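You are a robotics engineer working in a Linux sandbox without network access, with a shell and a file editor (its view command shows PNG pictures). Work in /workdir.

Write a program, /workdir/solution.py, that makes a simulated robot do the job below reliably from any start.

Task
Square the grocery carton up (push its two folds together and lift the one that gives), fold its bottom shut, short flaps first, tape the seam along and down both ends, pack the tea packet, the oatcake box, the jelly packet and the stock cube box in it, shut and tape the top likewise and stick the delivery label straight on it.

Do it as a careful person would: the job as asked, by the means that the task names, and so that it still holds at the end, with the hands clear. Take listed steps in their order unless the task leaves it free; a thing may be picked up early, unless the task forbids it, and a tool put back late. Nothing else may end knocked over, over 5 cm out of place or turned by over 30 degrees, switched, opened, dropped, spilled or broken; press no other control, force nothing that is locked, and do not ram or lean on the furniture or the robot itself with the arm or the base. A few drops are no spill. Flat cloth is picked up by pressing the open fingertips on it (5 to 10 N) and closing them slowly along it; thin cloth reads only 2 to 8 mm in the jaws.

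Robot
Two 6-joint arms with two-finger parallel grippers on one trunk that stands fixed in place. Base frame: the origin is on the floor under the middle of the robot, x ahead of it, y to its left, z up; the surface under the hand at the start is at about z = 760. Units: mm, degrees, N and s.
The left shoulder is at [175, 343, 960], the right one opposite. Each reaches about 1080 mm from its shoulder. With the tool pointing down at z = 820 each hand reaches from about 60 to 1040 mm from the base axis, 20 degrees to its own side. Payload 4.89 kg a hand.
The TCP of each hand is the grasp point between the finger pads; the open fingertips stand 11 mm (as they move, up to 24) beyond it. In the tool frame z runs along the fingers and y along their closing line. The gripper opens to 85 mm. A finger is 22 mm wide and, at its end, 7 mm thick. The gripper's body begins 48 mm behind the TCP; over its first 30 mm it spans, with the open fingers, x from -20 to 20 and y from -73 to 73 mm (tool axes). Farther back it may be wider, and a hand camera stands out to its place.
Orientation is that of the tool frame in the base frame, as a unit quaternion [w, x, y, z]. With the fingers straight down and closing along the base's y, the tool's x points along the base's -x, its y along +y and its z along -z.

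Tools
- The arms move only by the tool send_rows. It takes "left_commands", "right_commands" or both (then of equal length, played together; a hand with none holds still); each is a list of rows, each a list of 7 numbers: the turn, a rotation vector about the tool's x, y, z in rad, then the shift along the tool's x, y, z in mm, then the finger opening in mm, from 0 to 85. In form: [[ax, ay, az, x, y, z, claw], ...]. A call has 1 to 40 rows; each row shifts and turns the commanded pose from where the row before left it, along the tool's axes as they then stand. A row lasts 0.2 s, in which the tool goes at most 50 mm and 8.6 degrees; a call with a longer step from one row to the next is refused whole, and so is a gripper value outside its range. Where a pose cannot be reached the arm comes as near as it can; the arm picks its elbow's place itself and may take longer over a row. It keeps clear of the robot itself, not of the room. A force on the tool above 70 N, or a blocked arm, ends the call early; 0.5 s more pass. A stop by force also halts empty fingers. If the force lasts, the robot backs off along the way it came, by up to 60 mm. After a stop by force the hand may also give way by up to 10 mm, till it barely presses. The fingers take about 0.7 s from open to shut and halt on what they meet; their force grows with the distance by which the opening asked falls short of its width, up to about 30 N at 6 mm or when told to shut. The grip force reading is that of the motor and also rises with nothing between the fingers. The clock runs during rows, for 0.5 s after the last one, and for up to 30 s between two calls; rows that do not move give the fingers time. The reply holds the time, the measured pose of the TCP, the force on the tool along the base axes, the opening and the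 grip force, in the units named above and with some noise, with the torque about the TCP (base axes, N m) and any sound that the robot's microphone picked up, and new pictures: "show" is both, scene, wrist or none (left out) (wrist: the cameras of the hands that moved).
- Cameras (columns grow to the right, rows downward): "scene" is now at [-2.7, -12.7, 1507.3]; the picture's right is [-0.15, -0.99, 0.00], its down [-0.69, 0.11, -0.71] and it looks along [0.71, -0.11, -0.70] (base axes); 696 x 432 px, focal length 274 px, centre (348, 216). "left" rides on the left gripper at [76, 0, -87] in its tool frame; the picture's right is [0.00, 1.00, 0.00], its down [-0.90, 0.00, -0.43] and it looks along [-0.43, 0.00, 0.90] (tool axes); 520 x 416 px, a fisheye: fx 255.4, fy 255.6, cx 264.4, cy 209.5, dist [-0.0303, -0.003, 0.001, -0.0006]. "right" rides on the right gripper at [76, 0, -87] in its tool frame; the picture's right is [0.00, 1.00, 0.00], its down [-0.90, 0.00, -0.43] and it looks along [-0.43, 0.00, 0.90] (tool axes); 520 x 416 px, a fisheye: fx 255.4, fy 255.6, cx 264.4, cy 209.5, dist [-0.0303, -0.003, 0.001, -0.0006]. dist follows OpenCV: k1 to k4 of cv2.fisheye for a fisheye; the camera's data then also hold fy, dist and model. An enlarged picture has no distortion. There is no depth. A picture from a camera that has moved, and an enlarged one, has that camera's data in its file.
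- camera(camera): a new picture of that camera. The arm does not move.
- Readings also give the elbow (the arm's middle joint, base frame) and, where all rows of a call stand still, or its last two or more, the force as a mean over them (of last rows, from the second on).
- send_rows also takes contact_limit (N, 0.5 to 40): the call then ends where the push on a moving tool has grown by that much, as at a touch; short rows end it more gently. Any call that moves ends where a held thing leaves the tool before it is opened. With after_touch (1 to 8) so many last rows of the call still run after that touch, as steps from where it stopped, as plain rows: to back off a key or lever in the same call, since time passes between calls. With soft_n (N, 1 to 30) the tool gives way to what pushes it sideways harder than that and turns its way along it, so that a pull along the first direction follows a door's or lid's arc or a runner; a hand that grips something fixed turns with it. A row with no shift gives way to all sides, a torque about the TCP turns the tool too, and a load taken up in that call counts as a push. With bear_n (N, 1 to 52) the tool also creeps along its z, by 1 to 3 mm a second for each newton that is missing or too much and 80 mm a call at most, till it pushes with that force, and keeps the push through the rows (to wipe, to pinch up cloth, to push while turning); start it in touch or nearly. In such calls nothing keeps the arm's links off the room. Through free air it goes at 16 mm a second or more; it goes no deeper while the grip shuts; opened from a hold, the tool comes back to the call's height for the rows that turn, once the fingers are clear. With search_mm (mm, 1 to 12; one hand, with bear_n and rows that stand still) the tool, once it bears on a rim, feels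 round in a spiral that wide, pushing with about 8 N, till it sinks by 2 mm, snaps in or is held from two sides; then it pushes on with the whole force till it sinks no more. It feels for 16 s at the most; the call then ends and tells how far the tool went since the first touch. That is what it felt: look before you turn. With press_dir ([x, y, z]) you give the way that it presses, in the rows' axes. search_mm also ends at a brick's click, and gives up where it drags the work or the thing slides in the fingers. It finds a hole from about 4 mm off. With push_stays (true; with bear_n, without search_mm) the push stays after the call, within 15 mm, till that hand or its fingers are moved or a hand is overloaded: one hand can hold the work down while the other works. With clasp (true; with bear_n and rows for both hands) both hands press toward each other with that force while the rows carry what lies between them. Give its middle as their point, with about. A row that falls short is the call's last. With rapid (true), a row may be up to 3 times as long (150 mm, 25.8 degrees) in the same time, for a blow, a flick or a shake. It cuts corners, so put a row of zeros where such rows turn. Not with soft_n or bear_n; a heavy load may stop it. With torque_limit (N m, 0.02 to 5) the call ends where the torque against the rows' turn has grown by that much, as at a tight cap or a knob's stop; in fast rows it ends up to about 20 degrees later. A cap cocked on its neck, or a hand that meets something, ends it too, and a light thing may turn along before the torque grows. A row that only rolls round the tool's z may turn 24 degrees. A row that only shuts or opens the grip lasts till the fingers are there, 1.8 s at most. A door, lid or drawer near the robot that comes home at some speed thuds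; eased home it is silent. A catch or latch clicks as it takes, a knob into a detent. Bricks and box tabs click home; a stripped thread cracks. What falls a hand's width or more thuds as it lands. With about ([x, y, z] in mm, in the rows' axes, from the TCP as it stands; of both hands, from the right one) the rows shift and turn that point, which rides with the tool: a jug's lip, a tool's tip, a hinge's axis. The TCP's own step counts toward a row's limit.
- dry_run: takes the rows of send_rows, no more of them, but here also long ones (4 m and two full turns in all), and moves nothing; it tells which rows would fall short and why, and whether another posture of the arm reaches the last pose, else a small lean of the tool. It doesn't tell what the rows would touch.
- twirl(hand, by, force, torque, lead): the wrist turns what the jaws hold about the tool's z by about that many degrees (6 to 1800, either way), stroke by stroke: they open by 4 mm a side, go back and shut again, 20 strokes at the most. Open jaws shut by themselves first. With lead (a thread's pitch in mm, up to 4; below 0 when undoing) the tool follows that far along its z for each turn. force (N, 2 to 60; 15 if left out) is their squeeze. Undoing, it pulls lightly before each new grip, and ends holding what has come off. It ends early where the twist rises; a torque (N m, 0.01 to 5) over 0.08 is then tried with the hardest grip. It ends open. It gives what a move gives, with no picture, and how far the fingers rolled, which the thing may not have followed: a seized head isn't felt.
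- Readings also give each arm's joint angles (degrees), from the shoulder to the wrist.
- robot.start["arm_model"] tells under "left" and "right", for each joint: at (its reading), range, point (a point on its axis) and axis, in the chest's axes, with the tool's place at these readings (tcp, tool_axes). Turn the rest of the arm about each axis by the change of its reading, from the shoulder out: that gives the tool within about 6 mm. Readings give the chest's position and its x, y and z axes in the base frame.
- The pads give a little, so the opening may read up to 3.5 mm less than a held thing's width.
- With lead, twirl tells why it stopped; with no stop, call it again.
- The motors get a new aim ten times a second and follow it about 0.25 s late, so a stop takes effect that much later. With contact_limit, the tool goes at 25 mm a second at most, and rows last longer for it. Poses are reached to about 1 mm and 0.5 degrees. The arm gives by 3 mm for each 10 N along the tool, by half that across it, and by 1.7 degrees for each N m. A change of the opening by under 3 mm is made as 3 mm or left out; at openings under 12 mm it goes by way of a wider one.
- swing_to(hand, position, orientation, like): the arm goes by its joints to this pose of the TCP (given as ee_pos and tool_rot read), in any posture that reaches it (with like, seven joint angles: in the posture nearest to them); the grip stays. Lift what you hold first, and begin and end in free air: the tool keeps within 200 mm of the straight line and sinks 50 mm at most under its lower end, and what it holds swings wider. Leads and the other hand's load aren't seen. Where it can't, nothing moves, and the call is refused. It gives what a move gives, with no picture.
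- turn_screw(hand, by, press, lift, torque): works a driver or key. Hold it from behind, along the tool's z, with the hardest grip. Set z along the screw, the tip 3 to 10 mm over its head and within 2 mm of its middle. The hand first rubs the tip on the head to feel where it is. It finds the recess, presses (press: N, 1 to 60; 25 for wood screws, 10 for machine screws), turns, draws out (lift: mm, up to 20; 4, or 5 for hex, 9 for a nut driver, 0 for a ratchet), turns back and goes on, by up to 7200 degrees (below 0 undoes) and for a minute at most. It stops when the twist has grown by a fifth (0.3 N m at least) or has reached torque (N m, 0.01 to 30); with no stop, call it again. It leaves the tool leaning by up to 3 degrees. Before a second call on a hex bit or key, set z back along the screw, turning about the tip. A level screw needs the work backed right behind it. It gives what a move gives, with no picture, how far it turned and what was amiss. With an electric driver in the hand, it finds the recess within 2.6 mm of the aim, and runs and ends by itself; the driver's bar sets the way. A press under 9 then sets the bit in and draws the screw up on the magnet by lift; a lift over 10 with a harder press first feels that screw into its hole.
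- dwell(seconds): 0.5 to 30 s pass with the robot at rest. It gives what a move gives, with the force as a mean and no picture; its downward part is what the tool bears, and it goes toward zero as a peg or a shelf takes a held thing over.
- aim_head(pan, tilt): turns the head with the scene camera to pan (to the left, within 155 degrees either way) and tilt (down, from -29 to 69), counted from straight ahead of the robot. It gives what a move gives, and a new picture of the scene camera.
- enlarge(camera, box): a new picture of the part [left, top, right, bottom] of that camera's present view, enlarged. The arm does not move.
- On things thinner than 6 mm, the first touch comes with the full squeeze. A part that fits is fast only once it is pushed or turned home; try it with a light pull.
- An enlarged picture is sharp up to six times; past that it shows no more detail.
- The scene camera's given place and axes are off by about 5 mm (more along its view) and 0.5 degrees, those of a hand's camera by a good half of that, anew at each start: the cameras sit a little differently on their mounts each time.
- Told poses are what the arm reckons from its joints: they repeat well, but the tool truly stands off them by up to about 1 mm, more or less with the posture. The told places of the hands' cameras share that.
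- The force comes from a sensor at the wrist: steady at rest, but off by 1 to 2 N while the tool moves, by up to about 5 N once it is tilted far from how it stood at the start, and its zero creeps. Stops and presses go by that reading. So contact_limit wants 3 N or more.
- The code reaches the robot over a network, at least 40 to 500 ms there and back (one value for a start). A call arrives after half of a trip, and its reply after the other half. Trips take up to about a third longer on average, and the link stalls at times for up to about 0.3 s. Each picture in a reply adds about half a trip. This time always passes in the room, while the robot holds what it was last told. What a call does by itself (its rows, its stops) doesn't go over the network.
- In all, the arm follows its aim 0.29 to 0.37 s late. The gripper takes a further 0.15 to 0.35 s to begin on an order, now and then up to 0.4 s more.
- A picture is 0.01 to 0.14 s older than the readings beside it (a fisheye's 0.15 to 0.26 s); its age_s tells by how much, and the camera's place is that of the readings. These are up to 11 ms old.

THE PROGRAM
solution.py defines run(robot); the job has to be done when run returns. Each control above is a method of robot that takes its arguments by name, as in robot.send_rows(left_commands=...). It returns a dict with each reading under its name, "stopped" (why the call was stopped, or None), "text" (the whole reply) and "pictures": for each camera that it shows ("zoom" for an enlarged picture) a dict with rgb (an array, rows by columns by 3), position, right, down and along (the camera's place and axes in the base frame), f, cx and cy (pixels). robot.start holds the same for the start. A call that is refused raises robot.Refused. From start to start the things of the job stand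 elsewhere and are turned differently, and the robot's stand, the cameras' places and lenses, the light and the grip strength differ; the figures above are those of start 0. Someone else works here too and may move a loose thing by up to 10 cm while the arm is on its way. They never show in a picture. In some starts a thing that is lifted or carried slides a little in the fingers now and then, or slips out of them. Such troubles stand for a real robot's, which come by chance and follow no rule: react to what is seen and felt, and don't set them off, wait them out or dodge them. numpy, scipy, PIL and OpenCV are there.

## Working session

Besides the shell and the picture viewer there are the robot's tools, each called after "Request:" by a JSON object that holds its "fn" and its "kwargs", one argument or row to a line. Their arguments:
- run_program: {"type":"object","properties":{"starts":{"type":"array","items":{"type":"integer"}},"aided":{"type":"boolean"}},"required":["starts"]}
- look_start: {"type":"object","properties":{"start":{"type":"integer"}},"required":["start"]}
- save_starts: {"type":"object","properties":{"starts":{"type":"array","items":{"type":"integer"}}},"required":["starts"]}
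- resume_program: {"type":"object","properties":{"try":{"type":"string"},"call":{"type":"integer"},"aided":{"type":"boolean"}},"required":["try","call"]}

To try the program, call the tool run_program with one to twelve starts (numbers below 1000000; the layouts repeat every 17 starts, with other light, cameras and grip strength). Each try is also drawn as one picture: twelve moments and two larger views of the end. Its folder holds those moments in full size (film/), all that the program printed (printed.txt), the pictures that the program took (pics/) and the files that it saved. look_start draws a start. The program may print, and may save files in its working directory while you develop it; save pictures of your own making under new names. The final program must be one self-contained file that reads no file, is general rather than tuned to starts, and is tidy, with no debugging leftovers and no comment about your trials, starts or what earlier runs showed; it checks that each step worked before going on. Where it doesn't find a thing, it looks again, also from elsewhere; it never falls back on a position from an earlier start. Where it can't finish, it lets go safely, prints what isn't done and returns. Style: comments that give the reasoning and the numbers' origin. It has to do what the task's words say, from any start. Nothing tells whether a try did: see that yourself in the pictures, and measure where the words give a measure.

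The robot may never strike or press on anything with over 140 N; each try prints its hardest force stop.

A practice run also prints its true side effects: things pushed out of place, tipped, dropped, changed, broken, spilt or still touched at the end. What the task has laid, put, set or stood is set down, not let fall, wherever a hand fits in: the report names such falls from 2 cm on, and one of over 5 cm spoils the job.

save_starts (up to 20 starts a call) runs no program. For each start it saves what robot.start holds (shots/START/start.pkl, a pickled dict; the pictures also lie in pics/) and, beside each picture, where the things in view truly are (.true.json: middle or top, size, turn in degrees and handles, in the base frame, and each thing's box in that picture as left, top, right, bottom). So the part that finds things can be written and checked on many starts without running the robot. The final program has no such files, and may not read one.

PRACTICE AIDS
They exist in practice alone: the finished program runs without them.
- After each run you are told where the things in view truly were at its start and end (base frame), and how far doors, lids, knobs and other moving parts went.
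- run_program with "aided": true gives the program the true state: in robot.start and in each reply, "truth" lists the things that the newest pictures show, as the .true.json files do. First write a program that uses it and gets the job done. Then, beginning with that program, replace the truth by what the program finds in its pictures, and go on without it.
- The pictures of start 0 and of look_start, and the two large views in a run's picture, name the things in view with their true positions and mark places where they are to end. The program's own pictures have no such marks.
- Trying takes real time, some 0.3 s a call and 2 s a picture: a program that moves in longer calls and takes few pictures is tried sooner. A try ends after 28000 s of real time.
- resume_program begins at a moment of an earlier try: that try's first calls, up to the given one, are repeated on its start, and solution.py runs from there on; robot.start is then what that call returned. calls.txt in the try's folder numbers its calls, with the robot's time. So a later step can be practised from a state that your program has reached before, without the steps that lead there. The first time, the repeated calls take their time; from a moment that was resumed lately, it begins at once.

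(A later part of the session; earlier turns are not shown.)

```bash
cd /workdir; cat dev/job.py
```

```text
# ---------------------------------------------------------------- the job

TRIES = 4  # for each step
# The gun's weight twists it in the fingers, so they take the handle as near to the roll as they fit, leaning away from
# it by 20 degrees, and 7 mm above its middle to stay off the table. The camera is on the side of the roll and sees it.
GUN_GRIP = vec(-188, 33, 7)
GUN_TO_TOOL = frame((sin(20), 0, -cos(20)), (1, 0, 0))
# A fallen gun is taken this far from its handle's end: long enough for a look's error and for its creep as it swings
# down, and short enough to pass under the palm, which is 48 mm behind the TCP.
GUN_STUB = 34.0
# The open gripper (146 mm) fits into the carton only on its middle line. So the goods go on two stacks along that line,
# 80 and 54 mm high under a lid at 90, each 15 mm from its end wall.
STACK = {"tea packet": -48.0, "oatcake box": -48.0, "jelly packet": 62.0, "stock cube box": 62.0}
# The leaflet shows the label along one long flap, lapping over the tape: v of its middle, with 4 mm left to the edge.
LABEL_AT = -46.0
LABEL_PINCH = 13.0  # how much of the label the fingers take: the feeder's peel bar is 18 mm in


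class Job(Eyes):
    """The steps of the task. Heights h count from the table; u and v are those of the carton unless said otherwise."""

    def __init__(self, robot):
        super().__init__(robot)
        self.work = self.near = None  # where the carton is folded and taped, and where it is turned over
        self.taken = {}  # for each hand: the pose and opening with which it took what it holds
        self.gun_in_hand = None  # the roller's place and the gun's axes in the tool frame
        self.gun_rest = None  # the same in the base frame, as it lay
        self.gun_place, self.gun_astray = None, False  # where the gun was first found, and whether it may be elsewhere
        self.hub_error = None
        self.packed = []

    def steps(self):
        """Each step's name, the look that tells whether it is done, and the work."""
        def becomes(before, after):
            return lambda: self.see_carton(before, after) == after

        def close(end):
            return [("fold the %s flaps" % end, becomes(end + " open", end + " ajar"), lambda: self.fold_flaps(end)),
                    ("tape the " + end, lambda: self.is_taped(end), lambda: self.tape(end))]

        gun_back = ("put the tape gun back", self.gun_is_back, self.fetch_gun)
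        return [("find the things", lambda: self.work is not None, self.survey),
                ("open the carton", becomes("flat", "skewed"), self.open_tube),
                ("square the carton", becomes("skewed", "square"), self.overbend),
                ("stand the carton bottom up", becomes("square", "bottom open"), self.stand_bottom_up),
                *close("bottom"), gun_back,
                ("tip the carton on its side", becomes("bottom shut", "on its side"),
                 lambda: self.tip_over(MIDDLE["bottom"], FLANK, "on its side")),
                ("stand the carton upright", becomes("on its side", "top open"), lambda: self.tip_over(FLANK, MIDDLE["top"], "top open")),
                *[("pack the " + name, lambda name=name: self.is_packed(name), lambda name=name: self.pack(name)) for name in GOODS],
                *close("top"),
                ("stick the label on", self.is_labelled, self.stick_label), gun_back]

    def achieve(self, done, work):
        """Look, work and look again until a step is done; False if it won't be."""
        for tries in range(TRIES + 1):
            try:
                if done():
                    return True
                if tries < TRIES:
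                    work()
            except (Trouble, self.robot.Refused) as trouble:
                print("Trouble:", trouble)
                if not self.withdraw():
                    break
        return False

    def withdraw(self):
        """Set the carton down, put back what else the hands hold, and park them; False if they can't get clear."""
        for _ in range(TRIES):
            try:
                self.settle()
                if "carton" in self.carries.values():
                    self.carries = {}
                    self.together([[self.here(h, -UP * 60) for h in HANDS]], step=3, contact_limit=4)
                low = [h for h in HANDS if self.aim[h][0][2] < TABLE + CRUISE]
                self.grip(**{h: self.opening[h] if h in self.carries else np.clip(self.width(h) + 12, 30, 85) for h in HANDS})
                for hand in low:
                    ahead = self.gun_in_hand[1][:, 0] if self.carries.get(hand) == "tape gun" else vec(0, 0, 1)
                    # Back out by more than a finger's length, along the fingers or the gun, as far as there is room.
                    with suppress(Trouble):
                        self.move(**{hand: [self.here(hand, -self.aim[hand][1] @ ahead * 55)]}, step=10)
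                self.rest(*[h for h in HANDS if h not in self.carries])
                for hand in list(self.carries):
                    self.put_back(hand)
                self.rest(*HANDS)
                return True
            except (Trouble, self.robot.Refused) as trouble:
                print("Trouble:", trouble)
        return False

    def take(self, hand, name, opening):
        """Note what the hand has just gripped, and how to put it back."""
        self.carries[hand], self.taken[hand] = name, (*self.pose(hand), opening)

    def put_back(self, hand):
        """Set a thing down where it was taken, by feel over the last 22 mm, since it may have slid in the fingers."""
        place, R, opening = self.taken[hand]
        self.fly(hand, (place + UP * 200, R))
        if self.carries[hand] == "tape gun":
            # The gun is long: if it has turned in the fingers, the hand has to lean so that it lands flat.
            self.measure_gun()
            place, R, _ = self.gun_pose(*self.gun_rest)
        self.travel(**{hand: [(place + UP * 22, R)]}, step=25)
        self.touch(hand, -UP * 30, 7)
        if self.carries.pop(hand) == "tape gun":
            self.gun_astray = False
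        self.grip(**{hand: opening})
        self.move(**{hand: [self.here(hand, UP * 100)]})

    def survey(self):
        self.rest(*HANDS)
        self.scan("left", GOODS)
        self.calibrate(min(GOODS, key=lambda name: self.spots[name].x))
        self.scan("right", ("tape gun", "label"))
        self.calibrate("tape gun")
        self.gun_place = self.spots["tape gun"]
        # The search for the carton begins beside the tray.
        x, y = np.median([(self.spots[name].x, self.spots[name].y) for name in GOODS], axis=0)
        self.carton = Spot(x, y - 250, 0)
        # The work is done between the shoulders, on the part of the table that the flat carton frees: 60 mm short of the
        # tray's middle, which keeps the wrists off the leaflet behind, and within the 742 mm at which the right arm still
        # gets over the far flaps. Turned by 30 degrees, the carton can be held from beyond the gun's path without the
        # arms crossing; it is turned over square to the robot, where both wrists have the same room.
        self.work = Spot(min(x - 60, 742), -40, 30)
        self.near = Spot(self.work.x - 25, self.work.y + 5, 0)

    # ------------------------------------------------------------ squaring

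    def open_tube(self):
        """Push the flat carton's two folds together and lift the one that gives: the right one, which lies on top."""
        # The left hand needs 42 mm between the tray and the fold.
        row = np.median([self.carton.local(self.spots[name].at(0, 0, 0))[0] for name in GOODS])
        lack = row + TRAY_WIDTH / 2 + 42 + LENGTH / 2
        if lack > 2:
            self.slide_flat(lack)
            self.see_carton("flat")
        c = self.carton
        self.rest(*HANDS)

        # A finger's flat side would clamp both layers of a fold and lock it, so only an edge may push, at the height of
        # the crease. With the outer edge on the table, leans of 7 and 25 degrees put the inner one at 3 and 9 mm.
        def stop(u, h=0.0, lean=7.0):
            return c.tip((u - 2 * FINGER * cos(lean), -27, h), (sin(lean), 0, -cos(lean)), (-1, 0, 0), 30, (FINGER, 0))

        def push(u, h=0.0):
            return c.tip((u, -27, h + 2 * FINGER * sin(25)), (-sin(25), 0, -cos(25)), (-1, 0, 0), 30, (FINGER, 0))

        left, right = -LENGTH / 2 - 6, LENGTH / 2 + WIDTH + 8
        self.travel(left=[stop(left, 200), stop(left, 30)], right=[push(right, 200), push(right, 30)])
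        self.settle()
        self.move(left=[stop(left, 18)] * 2, right=[push(right, 18)] * 2)
        for hand in HANDS:
            went = self.touch(hand, -UP * 22, 3)
            # A finger that lands on the carton stops at least a board's thickness early.
            if went is None or went < 15.5:
                raise Trouble("a finger did not reach the table beside the carton's fold")
        if self.touch("right", -c.U * 30, 5) is None:
            raise Trouble("the fingers did not find the carton's folds")
        left_at, right_at = self.aim["left"][0] - stop(0)[0], self.aim["right"][0] - push(0)[0]

        def folds(angle):
            """The right fold on its arc, with the end walls at this angle."""
            # The left hand does the first 90 mm of the closing: that moves the carton clear of the tray for the overbend.
            shift = min(90.0, WIDTH * (1 - cos(angle)))
            # Nearly flat, the carton gives only to about 10 N, which is 9.5 mm of the two arms' give.
            squeeze = np.interp(angle, [12, 30], [9.5, 2])
            # The left hand leans out of the way of the rising wall.
            lean = np.interp(angle, [20, 50, 95], [7, 12, 30])
            rise = WIDTH * (sin(angle) - sin(2)) + np.interp(angle, [2, 10], [0, 3])
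            return (shifted(stop(shift, 0, lean), left_at),
                    shifted(push(shift - squeeze - WIDTH * (1 - cos(angle)), rise), right_at))

        self.together([folds(2)] * 3)
        for angles in (np.arange(3, 21), np.arange(24, 101, 4)):
            if self.together([folds(a) for a in angles], step=10, contact_limit=20):
                raise Trouble("the carton did not give")
        self.carton, self.state = c.moved(u=90 - 6), "skewed"
        # The tube springs most of the way back; the finger goes with it, so that it doesn't snap.
        arc = [self.here("right", WIDTH * (c.U * (cos(a) - cos(100)) + UP * (sin(a) - sin(100)))) for a in range(96, 47, -4)]
        self.move(right=arc, step=12)
        self.move(right=[self.here("right", c.U * 35 - UP * 10)], step=4)
        self.move(left=[self.here("left", -c.U * 10), self.here("left", -c.U * 20 + UP * 200)],
                  right=[self.here("right", c.U * 10), self.here("right", c.U * 10 + UP * 120)])

    def slide_flat(self, by):
        """Slide the flat carton to the right under both hands' fingertips; 3 mm past the touch presses with about 7 N."""
        c = self.carton
        poses = [c.tip((u, 0, 30), -UP, (0, -1, 0), 60) for u in (-70, 230)]
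        self.travel(left=[shifted(poses[0], UP * 150), poses[0]], right=[shifted(poses[1], UP * 150), poses[1]])
        for hand in HANDS:
            if self.touch(hand, -UP * 30, 4, 3) is None:
                raise Trouble("the flat carton is not under the fingers")
        press = -UP * 3
        way = [press] * 2 + [press + c.U * (by + 1)] * 3 + [c.U * by + UP * 10]
        self.together([[self.here(h, d) for h in HANDS] for d in way], step=6)
        self.together([[self.here(h, UP * 150) for h in HANDS]])
        self.carton = c.moved(u=by)

    def overbend(self):
        """Bend the tube on past square, to the 135 degrees that its creases allow, so that it springs back to about square."""
        c = self.carton
        self.rest(*HANDS)

        def pin(v, h):
            """The left hand holds the lowest flap down from the robot's side, laid back under the sweep of the upper one."""
            return c.tip((20, v, h), (0, sin(50), -cos(50)), (0, -1, 0), 50, (FINGER, 0))

        def wall(angle, gap=0.0):
            """The right hand pushes the upper fold while that overhangs, and then the wall itself, 20 mm from the fold."""
            if angle < 90:
                u, h = WIDTH * cos(angle) + BOARD * sin(angle), WIDTH * sin(angle) - 20
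            else:
                u, h = (WIDTH - 20) * cos(angle) + BOARD * sin(angle), (WIDTH - 20) * sin(angle) - BOARD * cos(angle)
            return c.tip((LENGTH / 2 + u + gap, 0, BOARD + h), -UP, (-1, 0, 0), 50, (FINGER, 0))

        edge, beside = -WALL / 2 - FLAP, wall(self.skew, 25)
        self.travel(left=[pin(edge - 65, 150), pin(edge - 30, 12)], right=[shifted(beside, UP * 150), beside])
        self.move(left=[pin(edge + 9, 12)] * 2)
        if self.touch("left", -UP * 15) is None:
            raise Trouble("the fingers did not find the flap to hold the carton by")
        self.move(left=[self.here("left", -UP * 5)] * 2)
        self.move(right=[wall(a) for a in np.linspace(self.skew, 126, 18)], step=12)
        # Slowly into the creases' stop; the last 5 degrees are the arm's own give.
        self.move(right=[wall(a) for a in (130, 134, 138, 140, 140, 140)], step=4)
        self.state = "square"
        self.move(right=[wall(a) for a in np.linspace(130, 56, 16)], step=12)
        self.move(left=[self.here("left", UP * 25), self.here("left", UP * 40 - c.V * 80), self.here("left", UP * 250 - c.V * 80)],
                  right=[self.here("right", c.U * 20), self.here("right", c.U * 40 + UP * 80), self.here("right", c.U * 40 + UP * 160)])

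    # ------------------------------------------------------------ turning it over

    def roll(self, hold, start, before, after):
        """Lift the held carton, turn its near side up on the way to its near place, and lower it till it stands.

        `before` and `after` are the heights of its middle, so its lowest edge keeps the same gap all the way: 22 mm,
        enough for the arms' lag and for the carton's sag, and little to fall should it slip.
        """
        def between(t, clear):
            spot = start.towards(self.near, t)
            return hold(spot.at(0, 0, before * cos(90 * t) + after * sin(90 * t) + clear), spot.axes @ turn((1, 0, 0), -90 * t))

        self.carries = dict.fromkeys(HANDS, "carton")
        self.together([between(0, 22)], step=6)
        self.together([between(t, 22) for t in np.linspace(0, 1, 19)[1:]] + [between(1, 10)] * 3, step=15)
        if not self.together([between(1, -8)], step=2, contact_limit=4):
            raise Trouble("the carton did not come to stand on the table")
        self.carries, self.carton = {}, self.near

    def stand_bottom_up(self):
        """An open tube would fold between two hands, so each pinches one of the short bottom flaps, which point at the robot."""
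        c, skew = self.carton, self.skew
        self.rest(*HANDS)

        def pinch(middle, axes, skew=90.0, back=0.0, opening=0.0):
< truncated lines 258-526 >
... roller's place: 10 mm farther from the feeder, and less the 15 mm by which the fingertips are ahead of the TCP.
        rest = self.gun_place.moved(-10, -HANDLE[0] - 15)

        def lay(angle, lift=0.0):
            """The handle's end on its arc about the roller's place, from upright at 0 degrees to lying at 90.

            The fingers point nearly level at first, which swings the nose over to the side away from the camera.
            """
            pitch = np.interp(angle, [45, 90], [80, 20])
            return (rest.at(0, -radius * sin(angle), GUN_HEIGHT + radius * cos(angle) + lift),
                    rest.axes @ frame((0, sin(pitch), -cos(pitch)), (0, -1, -1)))

        self.carries["right"], self.taken["right"] = "fallen gun", (*lay(90), 56)
        # Up on an arc about the roller, so that it doesn't drag, and across with the nose above the feeder and the goods.
        # That high, the arm reaches 880 mm ahead with a lean of 20 degrees.
        arc = np.linspace(slope, max(45, slope + 5), 4)[1:]
        self.move(right=[self.here("right", radius * (gun.V * (cos(slope) - cos(a)) + UP * (sin(a) - sin(slope)))) for a in arc], step=15)
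        # Friction keeps the nose sticking out by some 200 mm, so the hand turns round only that far from the carton. Before
        # that, it just keeps the last joint off its end: the swing of the arm takes up to 35 degrees of it.
        ((x, y, _), R), roll = self.aim["right"], self.now["right_joint angles"][-1]
        aside = rest.at(70, -150, 400)
        cameras = [turn(UP, roll - np.clip(roll, -most, most)) @ R[:, 0] for most in (160, 135)] + [-rest.V]
        high = [(place, frame((sin(20), 0, -cos(20)), camera))
                for place, camera in zip((vec(min(x, 880), y, aside[2]), aside, aside), cameras)]
        self.travel(right=[*high, lay(10, 60), lay(10)], step=25)
        self.move(right=[lay(a) for a in range(10, 81, 5)], step=15)
        # Twice the gun's weight, so that the touch doesn't end where the table only begins to take it over.
        self.touch("right", -UP * 70, 9, 3)
        # The handle is half as thick again as it is wide, which shows a gun on edge. It balances so up to 24 degrees:
        # tip it by 45, away from the feeder. If that leaves it plate up, the next try turns it over.
        if self.width("right") > 1.25 * HANDLE_WIDTH:
            p, R, _ = self.here("right", UP * 20)
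            self.move(right=[(p, R), (p, turn(rest.V, -45) @ R)], step=5, spin=4)
        del self.carries["right"]
        self.grip(right=56)
        self.move(right=[self.here("right", -self.aim["right"][1][:, 2] * 100)], step=15)

    def tape(self, end):
        """One strip: up the right end wall, along the seam and down the left wall, while the left hand holds the carton.

        Tape sticks from about 4 N on the roller. On a wall, 7 N is as much as the grip bears at the gun's lever.
        """
        if self.gun_astray:
            if not self.achieve(self.gun_is_back, self.fetch_gun):
                raise Trouble("the fallen tape gun could not be picked up")
            # Fetching a gun that lay against the carton may have moved that.
            self.see_carton(self.state)
        self.slide_to(self.work, MIDDLE[end])
        c, top = self.carton, RIM[end] + BOARD / 2
        self.take_gun()

        def gun(u, h, tilt):
            """The roller over the seam's line; the nose points down at tilt 0, and to the right at 90."""
            nose = c.U * sin(tilt) - UP * cos(tilt)
            return self.gun_pose(c.at(u, 0, h), np.column_stack([nose, np.cross(nose, c.V), -c.V]))

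        def hold(h):
            """One finger on each long flap, to both sides of the tape's track, near the left end."""
            return c.tip((-85, 0, h), (sin(25), 0, -cos(25)), (-1, 0, 0), TAPE + 18, (FINGER, 0))

        # The leaflet shows the tape about 50 mm down the ends; it reaches some 10 mm beyond the roller.
        # At a tilt of -33 the roll, which trails the roller, keeps off the wall and the wrist stays high above the table.
        wall, low, first = END + ROLLER, top - 47, -33
        self.travel(right=[gun(wall + 40, top + 90, first), gun(wall + 25, low, first)], step=30)
        # The flaps close at 12 N; the rest of the 20 N keeps the carton from sliding.
        self.travel(left=[hold(top + 110), hold(top + 65)])
        self.tare("left")
        self.move(left=[hold(top - 6)] * 2, step=6)
        self.bear("left", -UP, 20)
        self.measure_gun()
        # The hand leans to make up for a gun that has turned; past 15 degrees it would meet the other arm at the last wall.
        if np.linalg.norm(turn_between(self.gun_in_hand[1], GUN_TO_TOOL.T)) > math.radians(15):
            raise Trouble("the tape gun has turned too far in the fingers")
        self.move(right=[gun(wall + 5, low, first)], step=4)
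        self.tare("right")
        right = wall + 5 - self.bear("right", -c.U, 6.5, 22)
        right -= self.stroke("right", UP * (top - 3 - low), -c.U, 6.5, 20)

        # The long flaps end 5 mm short of the walls. A pressed roller would catch on that step, so it passes corners 4 mm clear.
        corner = [(ROLLER + np.interp(a, [0, 30], [0, 4]), a) for a in range(0, 91, 10)]
        self.move(right=[gun(right - ROLLER + r * cos(a), top + r * sin(a), first * (1 - a / 90)) for r, a in corner], step=4)
        last = LENGTH / 2 - 6
        self.move(right=[gun(last, top + ROLLER + 3, 0)], step=4)
        self.tare("right")
        deck = top + ROLLER + 3 - self.bear("right", -UP, 8, 18)
        deck -= self.stroke("right", -c.U * (last - 10), -UP, 8, 60)

        # Nearly half the seam is taped and keeps the flaps shut, so the left hand can make way.
        self.state = end + " shut"
        self.move(left=[self.here("left", UP * 30), self.here("left", UP * 60 - c.U * 60)], step=15)
        away = shifted(home("left"), UP * 60)
        self.travel(left=[away])
        deck -= self.stroke("right", -c.U * (last + 10), -UP, 8, 70)

        # With the gun tilted over the left end, the left hand fits in on the far flap. Its 26 N hold the carton against the roller.
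        self.move(right=[gun(-last, deck, t) for t in range(0, 53, 4)])
        aside = c.tip((-80, 58, top + 25), (0.8, -0.9, -1), UP, 0)
        wait = shifted(aside, c.V * 40 + UP * 60 - c.U * 120)
        self.travel(left=[wait, aside])
        self.tare("left")
        self.bear("left", -UP, 26, 40)
        corner = [gun(-END - (ROLLER + 4) * sin(a), top + (ROLLER + 4) * cos(a), 52 + a / 5) for a in range(10, 91, 10)]
        self.move(right=corner + [gun(-wall - 4, top - 6, 70)], step=4)
        self.tare("right")
        self.bear("right", c.U, 7, 22)
        self.stroke("right", -UP * (top - 6 - low), c.U, 7, 14)

        # The tape parts on the blade once it is drawn out by 100 mm; aslant, so that the wrist keeps off the left arm.
        self.move(right=[gun(-wall - 20, low, 70), shifted(gun(-wall - 95, low + 10, 70), c.V * 70)], step=10)
        self.move(left=[self.here("left", UP * 25)], right=[shifted(gun(-wall - 50, low + 10, 70), c.V * 20)], step=10)
        self.travel(left=[wait, away])
        self.travel(right=[gun(-wall - 40, top + 60, 40), gun(0, top + 60, 0), gun(wall + 40, top + 90, first)])
        self.put_back("right")

    def is_taped(self, end):
        """Whether the flaps are shut and tape shows, every 2 mm, along the seam and down both end walls; a speck or two may not."""
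        if self.see_carton(end + " ajar", end + " shut") != end + " shut":
            return False
        c, top = self.carton, RIM[end] + BOARD / 2
        bare = bare_stretch(self.plan.photo, c, [(u, top) for u in range(-116, 117, 2)])
        for hand in HANDS:
            photo = self.look(hand, c.at(SIDE[hand] * 250, 0, top + 160), c.heading).photo
            bare += bare_stretch(photo, c, [(SIDE[hand] * END, top - down) for down in range(8, 39, 2)])
        return bare < 4

    # ------------------------------------------------------------ packing

    def floor_for(self, name):
        """The height that a good is to stand on: the two layers of bottom flaps, and what is already on its stack."""
        return 2 * BOARD + sum(GOODS[other][2] for other in self.packed if STACK[other] == STACK[name])

    def is_packed(self, name):
        self.see_carton("top open")
        seen = self.plan.fit(packet(name, self.floor_for(name)), self.carton, WIDTH / 2, 180)
        inside = np.all(np.abs(self.carton.local(seen.spot.at(0, 0, 0))[:2]) < (END, FLANK))
        # The goods are much alike in shape, and the oatcake box is nearly the board's colour: ask for strong edges all round.
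        if inside and seen.clear and seen.edges > 0.6:
            self.packed.append(name)
        return name in self.packed

    def pack(self, name):
        c, (_, wide, high), u = self.carton, GOODS[name], STACK[name]
        good, inward = self.see(name), -np.sign(u)
        # The fingertips go 19 mm down the good's sides, and stay 12 mm above its base. They take it 12 mm off its middle,
        # with the camera on that side: in the carton, that is the side away from the end wall.
        depth, offset = min(19.0, high - 12.0), 12.0
        way = -math.copysign(1, good.U @ c.U)
        # The goods lie about 25 mm apart, so the fingers open by only 9 mm a side.
        above = good.tip((offset * way, 0, TRAY_FLOOR + high + 25), -UP, (way, 0, 0), wide + 18)
        self.travel(left=[shifted(above, UP * 30 - BASE.V * 25), above])
        if self.touch("left", -UP * (25 + depth), 8, 5) is not None:
            raise Trouble("the fingers met the " + name)
        # 4 mm under its width holds a light box, and stays short of the full squeeze, which might spoil it.
        self.grip(left=wide - 4)
        if not wide - 2.8 < self.width("left") < wide + 4:
            raise Trouble("the %s is not between the fingers" % name)
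        self.take("left", name, wide + 18)
        self.move(left=[self.here("left", UP * 15), self.here("left", UP * 45 - good.V * 10)], step=10)

        # Across with its base 25 mm above the flaps, and down by feel till it stands.
        over = c.tip((u + offset * inward, 0, RIM["top"] + FLAP + 25 + high - depth), -UP, (inward, 0, 0), wide - 4)
        risen = vec(min(good.x, self.work.x), good.y, over[0][2]), above[1]
        self.travel(left=[risen, over], step=30)
        down = over[0][2] - tip_reach(wide) - (TABLE + self.floor_for(name) + high - depth)
        went = self.touch("left", -UP * (down + 12), 4, 5)
        # It may have slid a little in the fingers, but not by half the height of the lowest good.
        if went is None or went < down - 14:
            raise Trouble("the %s did not go down into the carton" % name)
        del self.carries["left"]
        self.grip(left=wide + 12)
        self.move(left=[over[:2]], step=25)

    # ------------------------------------------------------------ labelling

    def is_labelled(self):
        self.see_carton("top shut")
        return self.plan.fit(label(RIM["top"] + BOARD), self.carton.moved(v=LABEL_AT, by=90), 60, 30).clear

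    def stick_label(self):
        """Peel the label off by the end that overhangs the feeder, lay it free end first, and wipe it down."""
        c, top, half = self.carton, RIM["top"] + BOARD / 2, LABEL[1] / 2
        sheet = self.see("label")

        def pinch(v, h=0.0):
            """As near to level as the wrist gets over the table, and open just enough for the lower finger to pass under."""
            return *sheet.tip((0, v - half, FEEDER + h), (0, sin(74), -cos(74)), (1, 0, 0), 0)[:2], 24

        def hold(at, u, h, pitch, opening=0.0):
            """The label trails to the left; u is where its middle would lie. The fingers point `pitch` from straight down."""
            return at.tip((u + half - LABEL_PINCH - 2, LABEL_AT, top + h), (-sin(pitch), 0, -cos(pitch)), (0, 1, 0), opening)

        def wipe(u, h):
            """Two fingertips, each a sixth of the label's width in from a long edge."""
            return c.tip((u, LABEL_AT, top + h), (sin(20), 0, -cos(20)), (-1, 0, 0), 44, (FINGER, 0))

        self.travel(right=[pinch(-53, 120), pinch(-18, 8)])
        self.settle(["right"])
        if self.move(right=[pinch(-10), pinch(LABEL_PINCH)], step=4, contact_limit=6):
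            raise Trouble("the fingers met the label feeder")
        self.grip(right=0)
        self.take("right", "label", 24)
        self.move(right=[self.here("right", UP * 30)], step=2)
        self.move(right=[self.here("right", UP * 40 - sheet.V * 10)], step=4)

        # Paper doesn't show in the finger opening, so the left camera tells whether and how it hangs in the fingers:
        # at a height where its sagging end is clear of the carton, and 20 mm farther in, where there is brown all round it.
        over, hanging = c.moved(v=20), c.moved(-8, LABEL_AT + 20, 90)
        self.travel(right=[self.here("right", UP * 140), hold(c, 23, 170, 70), hold(over, -5, 75, 70)], step=30)
        plan = self.look("left", hanging.at(0, 0, top + 75 + 260), c.heading)
        seen = plan.fit(label(top + 79, [(90 - 70, sag) for sag in range(6, 36, 2)]), hanging, 30, 15)
        if not seen.clear:
            del self.carries["right"]
            raise Trouble("the label is not in the fingers")
        # The frame in which the same hold puts the label straight and in its place.
        at = c.moved(-8, LABEL_AT, 90).moved(*seen.spot.local(over.at(0, 0, 0))[:2], c.heading - seen.spot.heading)
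        self.travel(left=[wipe(-120, 220)])
        self.move(right=[hold(at, -5, 75, 70)] * 2, step=3)
        # As the label flattens on the way down it takes 5 mm more length. The hand steepens to keep its knuckles off the carton.
        self.move(right=[hold(at, *way) for way in ((-5, 56, 70), (-3, 45, 68), (-1, 35, 65), (0, 25, 61), (0, 16, 57))], step=3)

        # The left hand presses the laid end on, so that the label stays as the sticky end comes off the right finger.
        self.travel(left=[wipe(-40, 100), wipe(-35, 8)])
        self.tare("left")
        self.bear("left", -UP, 8, 22)
        del self.carries["right"]
        self.move(right=[hold(at, 0, 20, 57, 14)] * 5)
        self.move(right=[hold(at, 53, 36, 57, 14)], step=4)

        # Wiping would drag the carton along, so the right hand holds it by the far flap. Out to each end of the label in turn.
        steady = c.tip((95, 45, top + 8), (-sin(35), 0, -cos(35)), (1, 0, 0), 30, (FINGER, 0))
        self.travel(right=[hold(at, 90, 80, 57, 14), shifted(steady, UP * 50), steady])
        self.tare("right")
        self.bear("right", -UP, 20, 30)
        self.stroke("left", c.U * (half + 30), -UP, 8, 32)
        self.move(left=[self.here("left", UP * 15), wipe(-25, 12), wipe(-25, 5)], step=10)
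        self.bear("left", -UP, 8, 22)
        self.stroke("left", -c.U * (half - 29), -UP, 8, 32)
        self.together([[self.here(h, UP * 25) for h in HANDS]], step=8)
```

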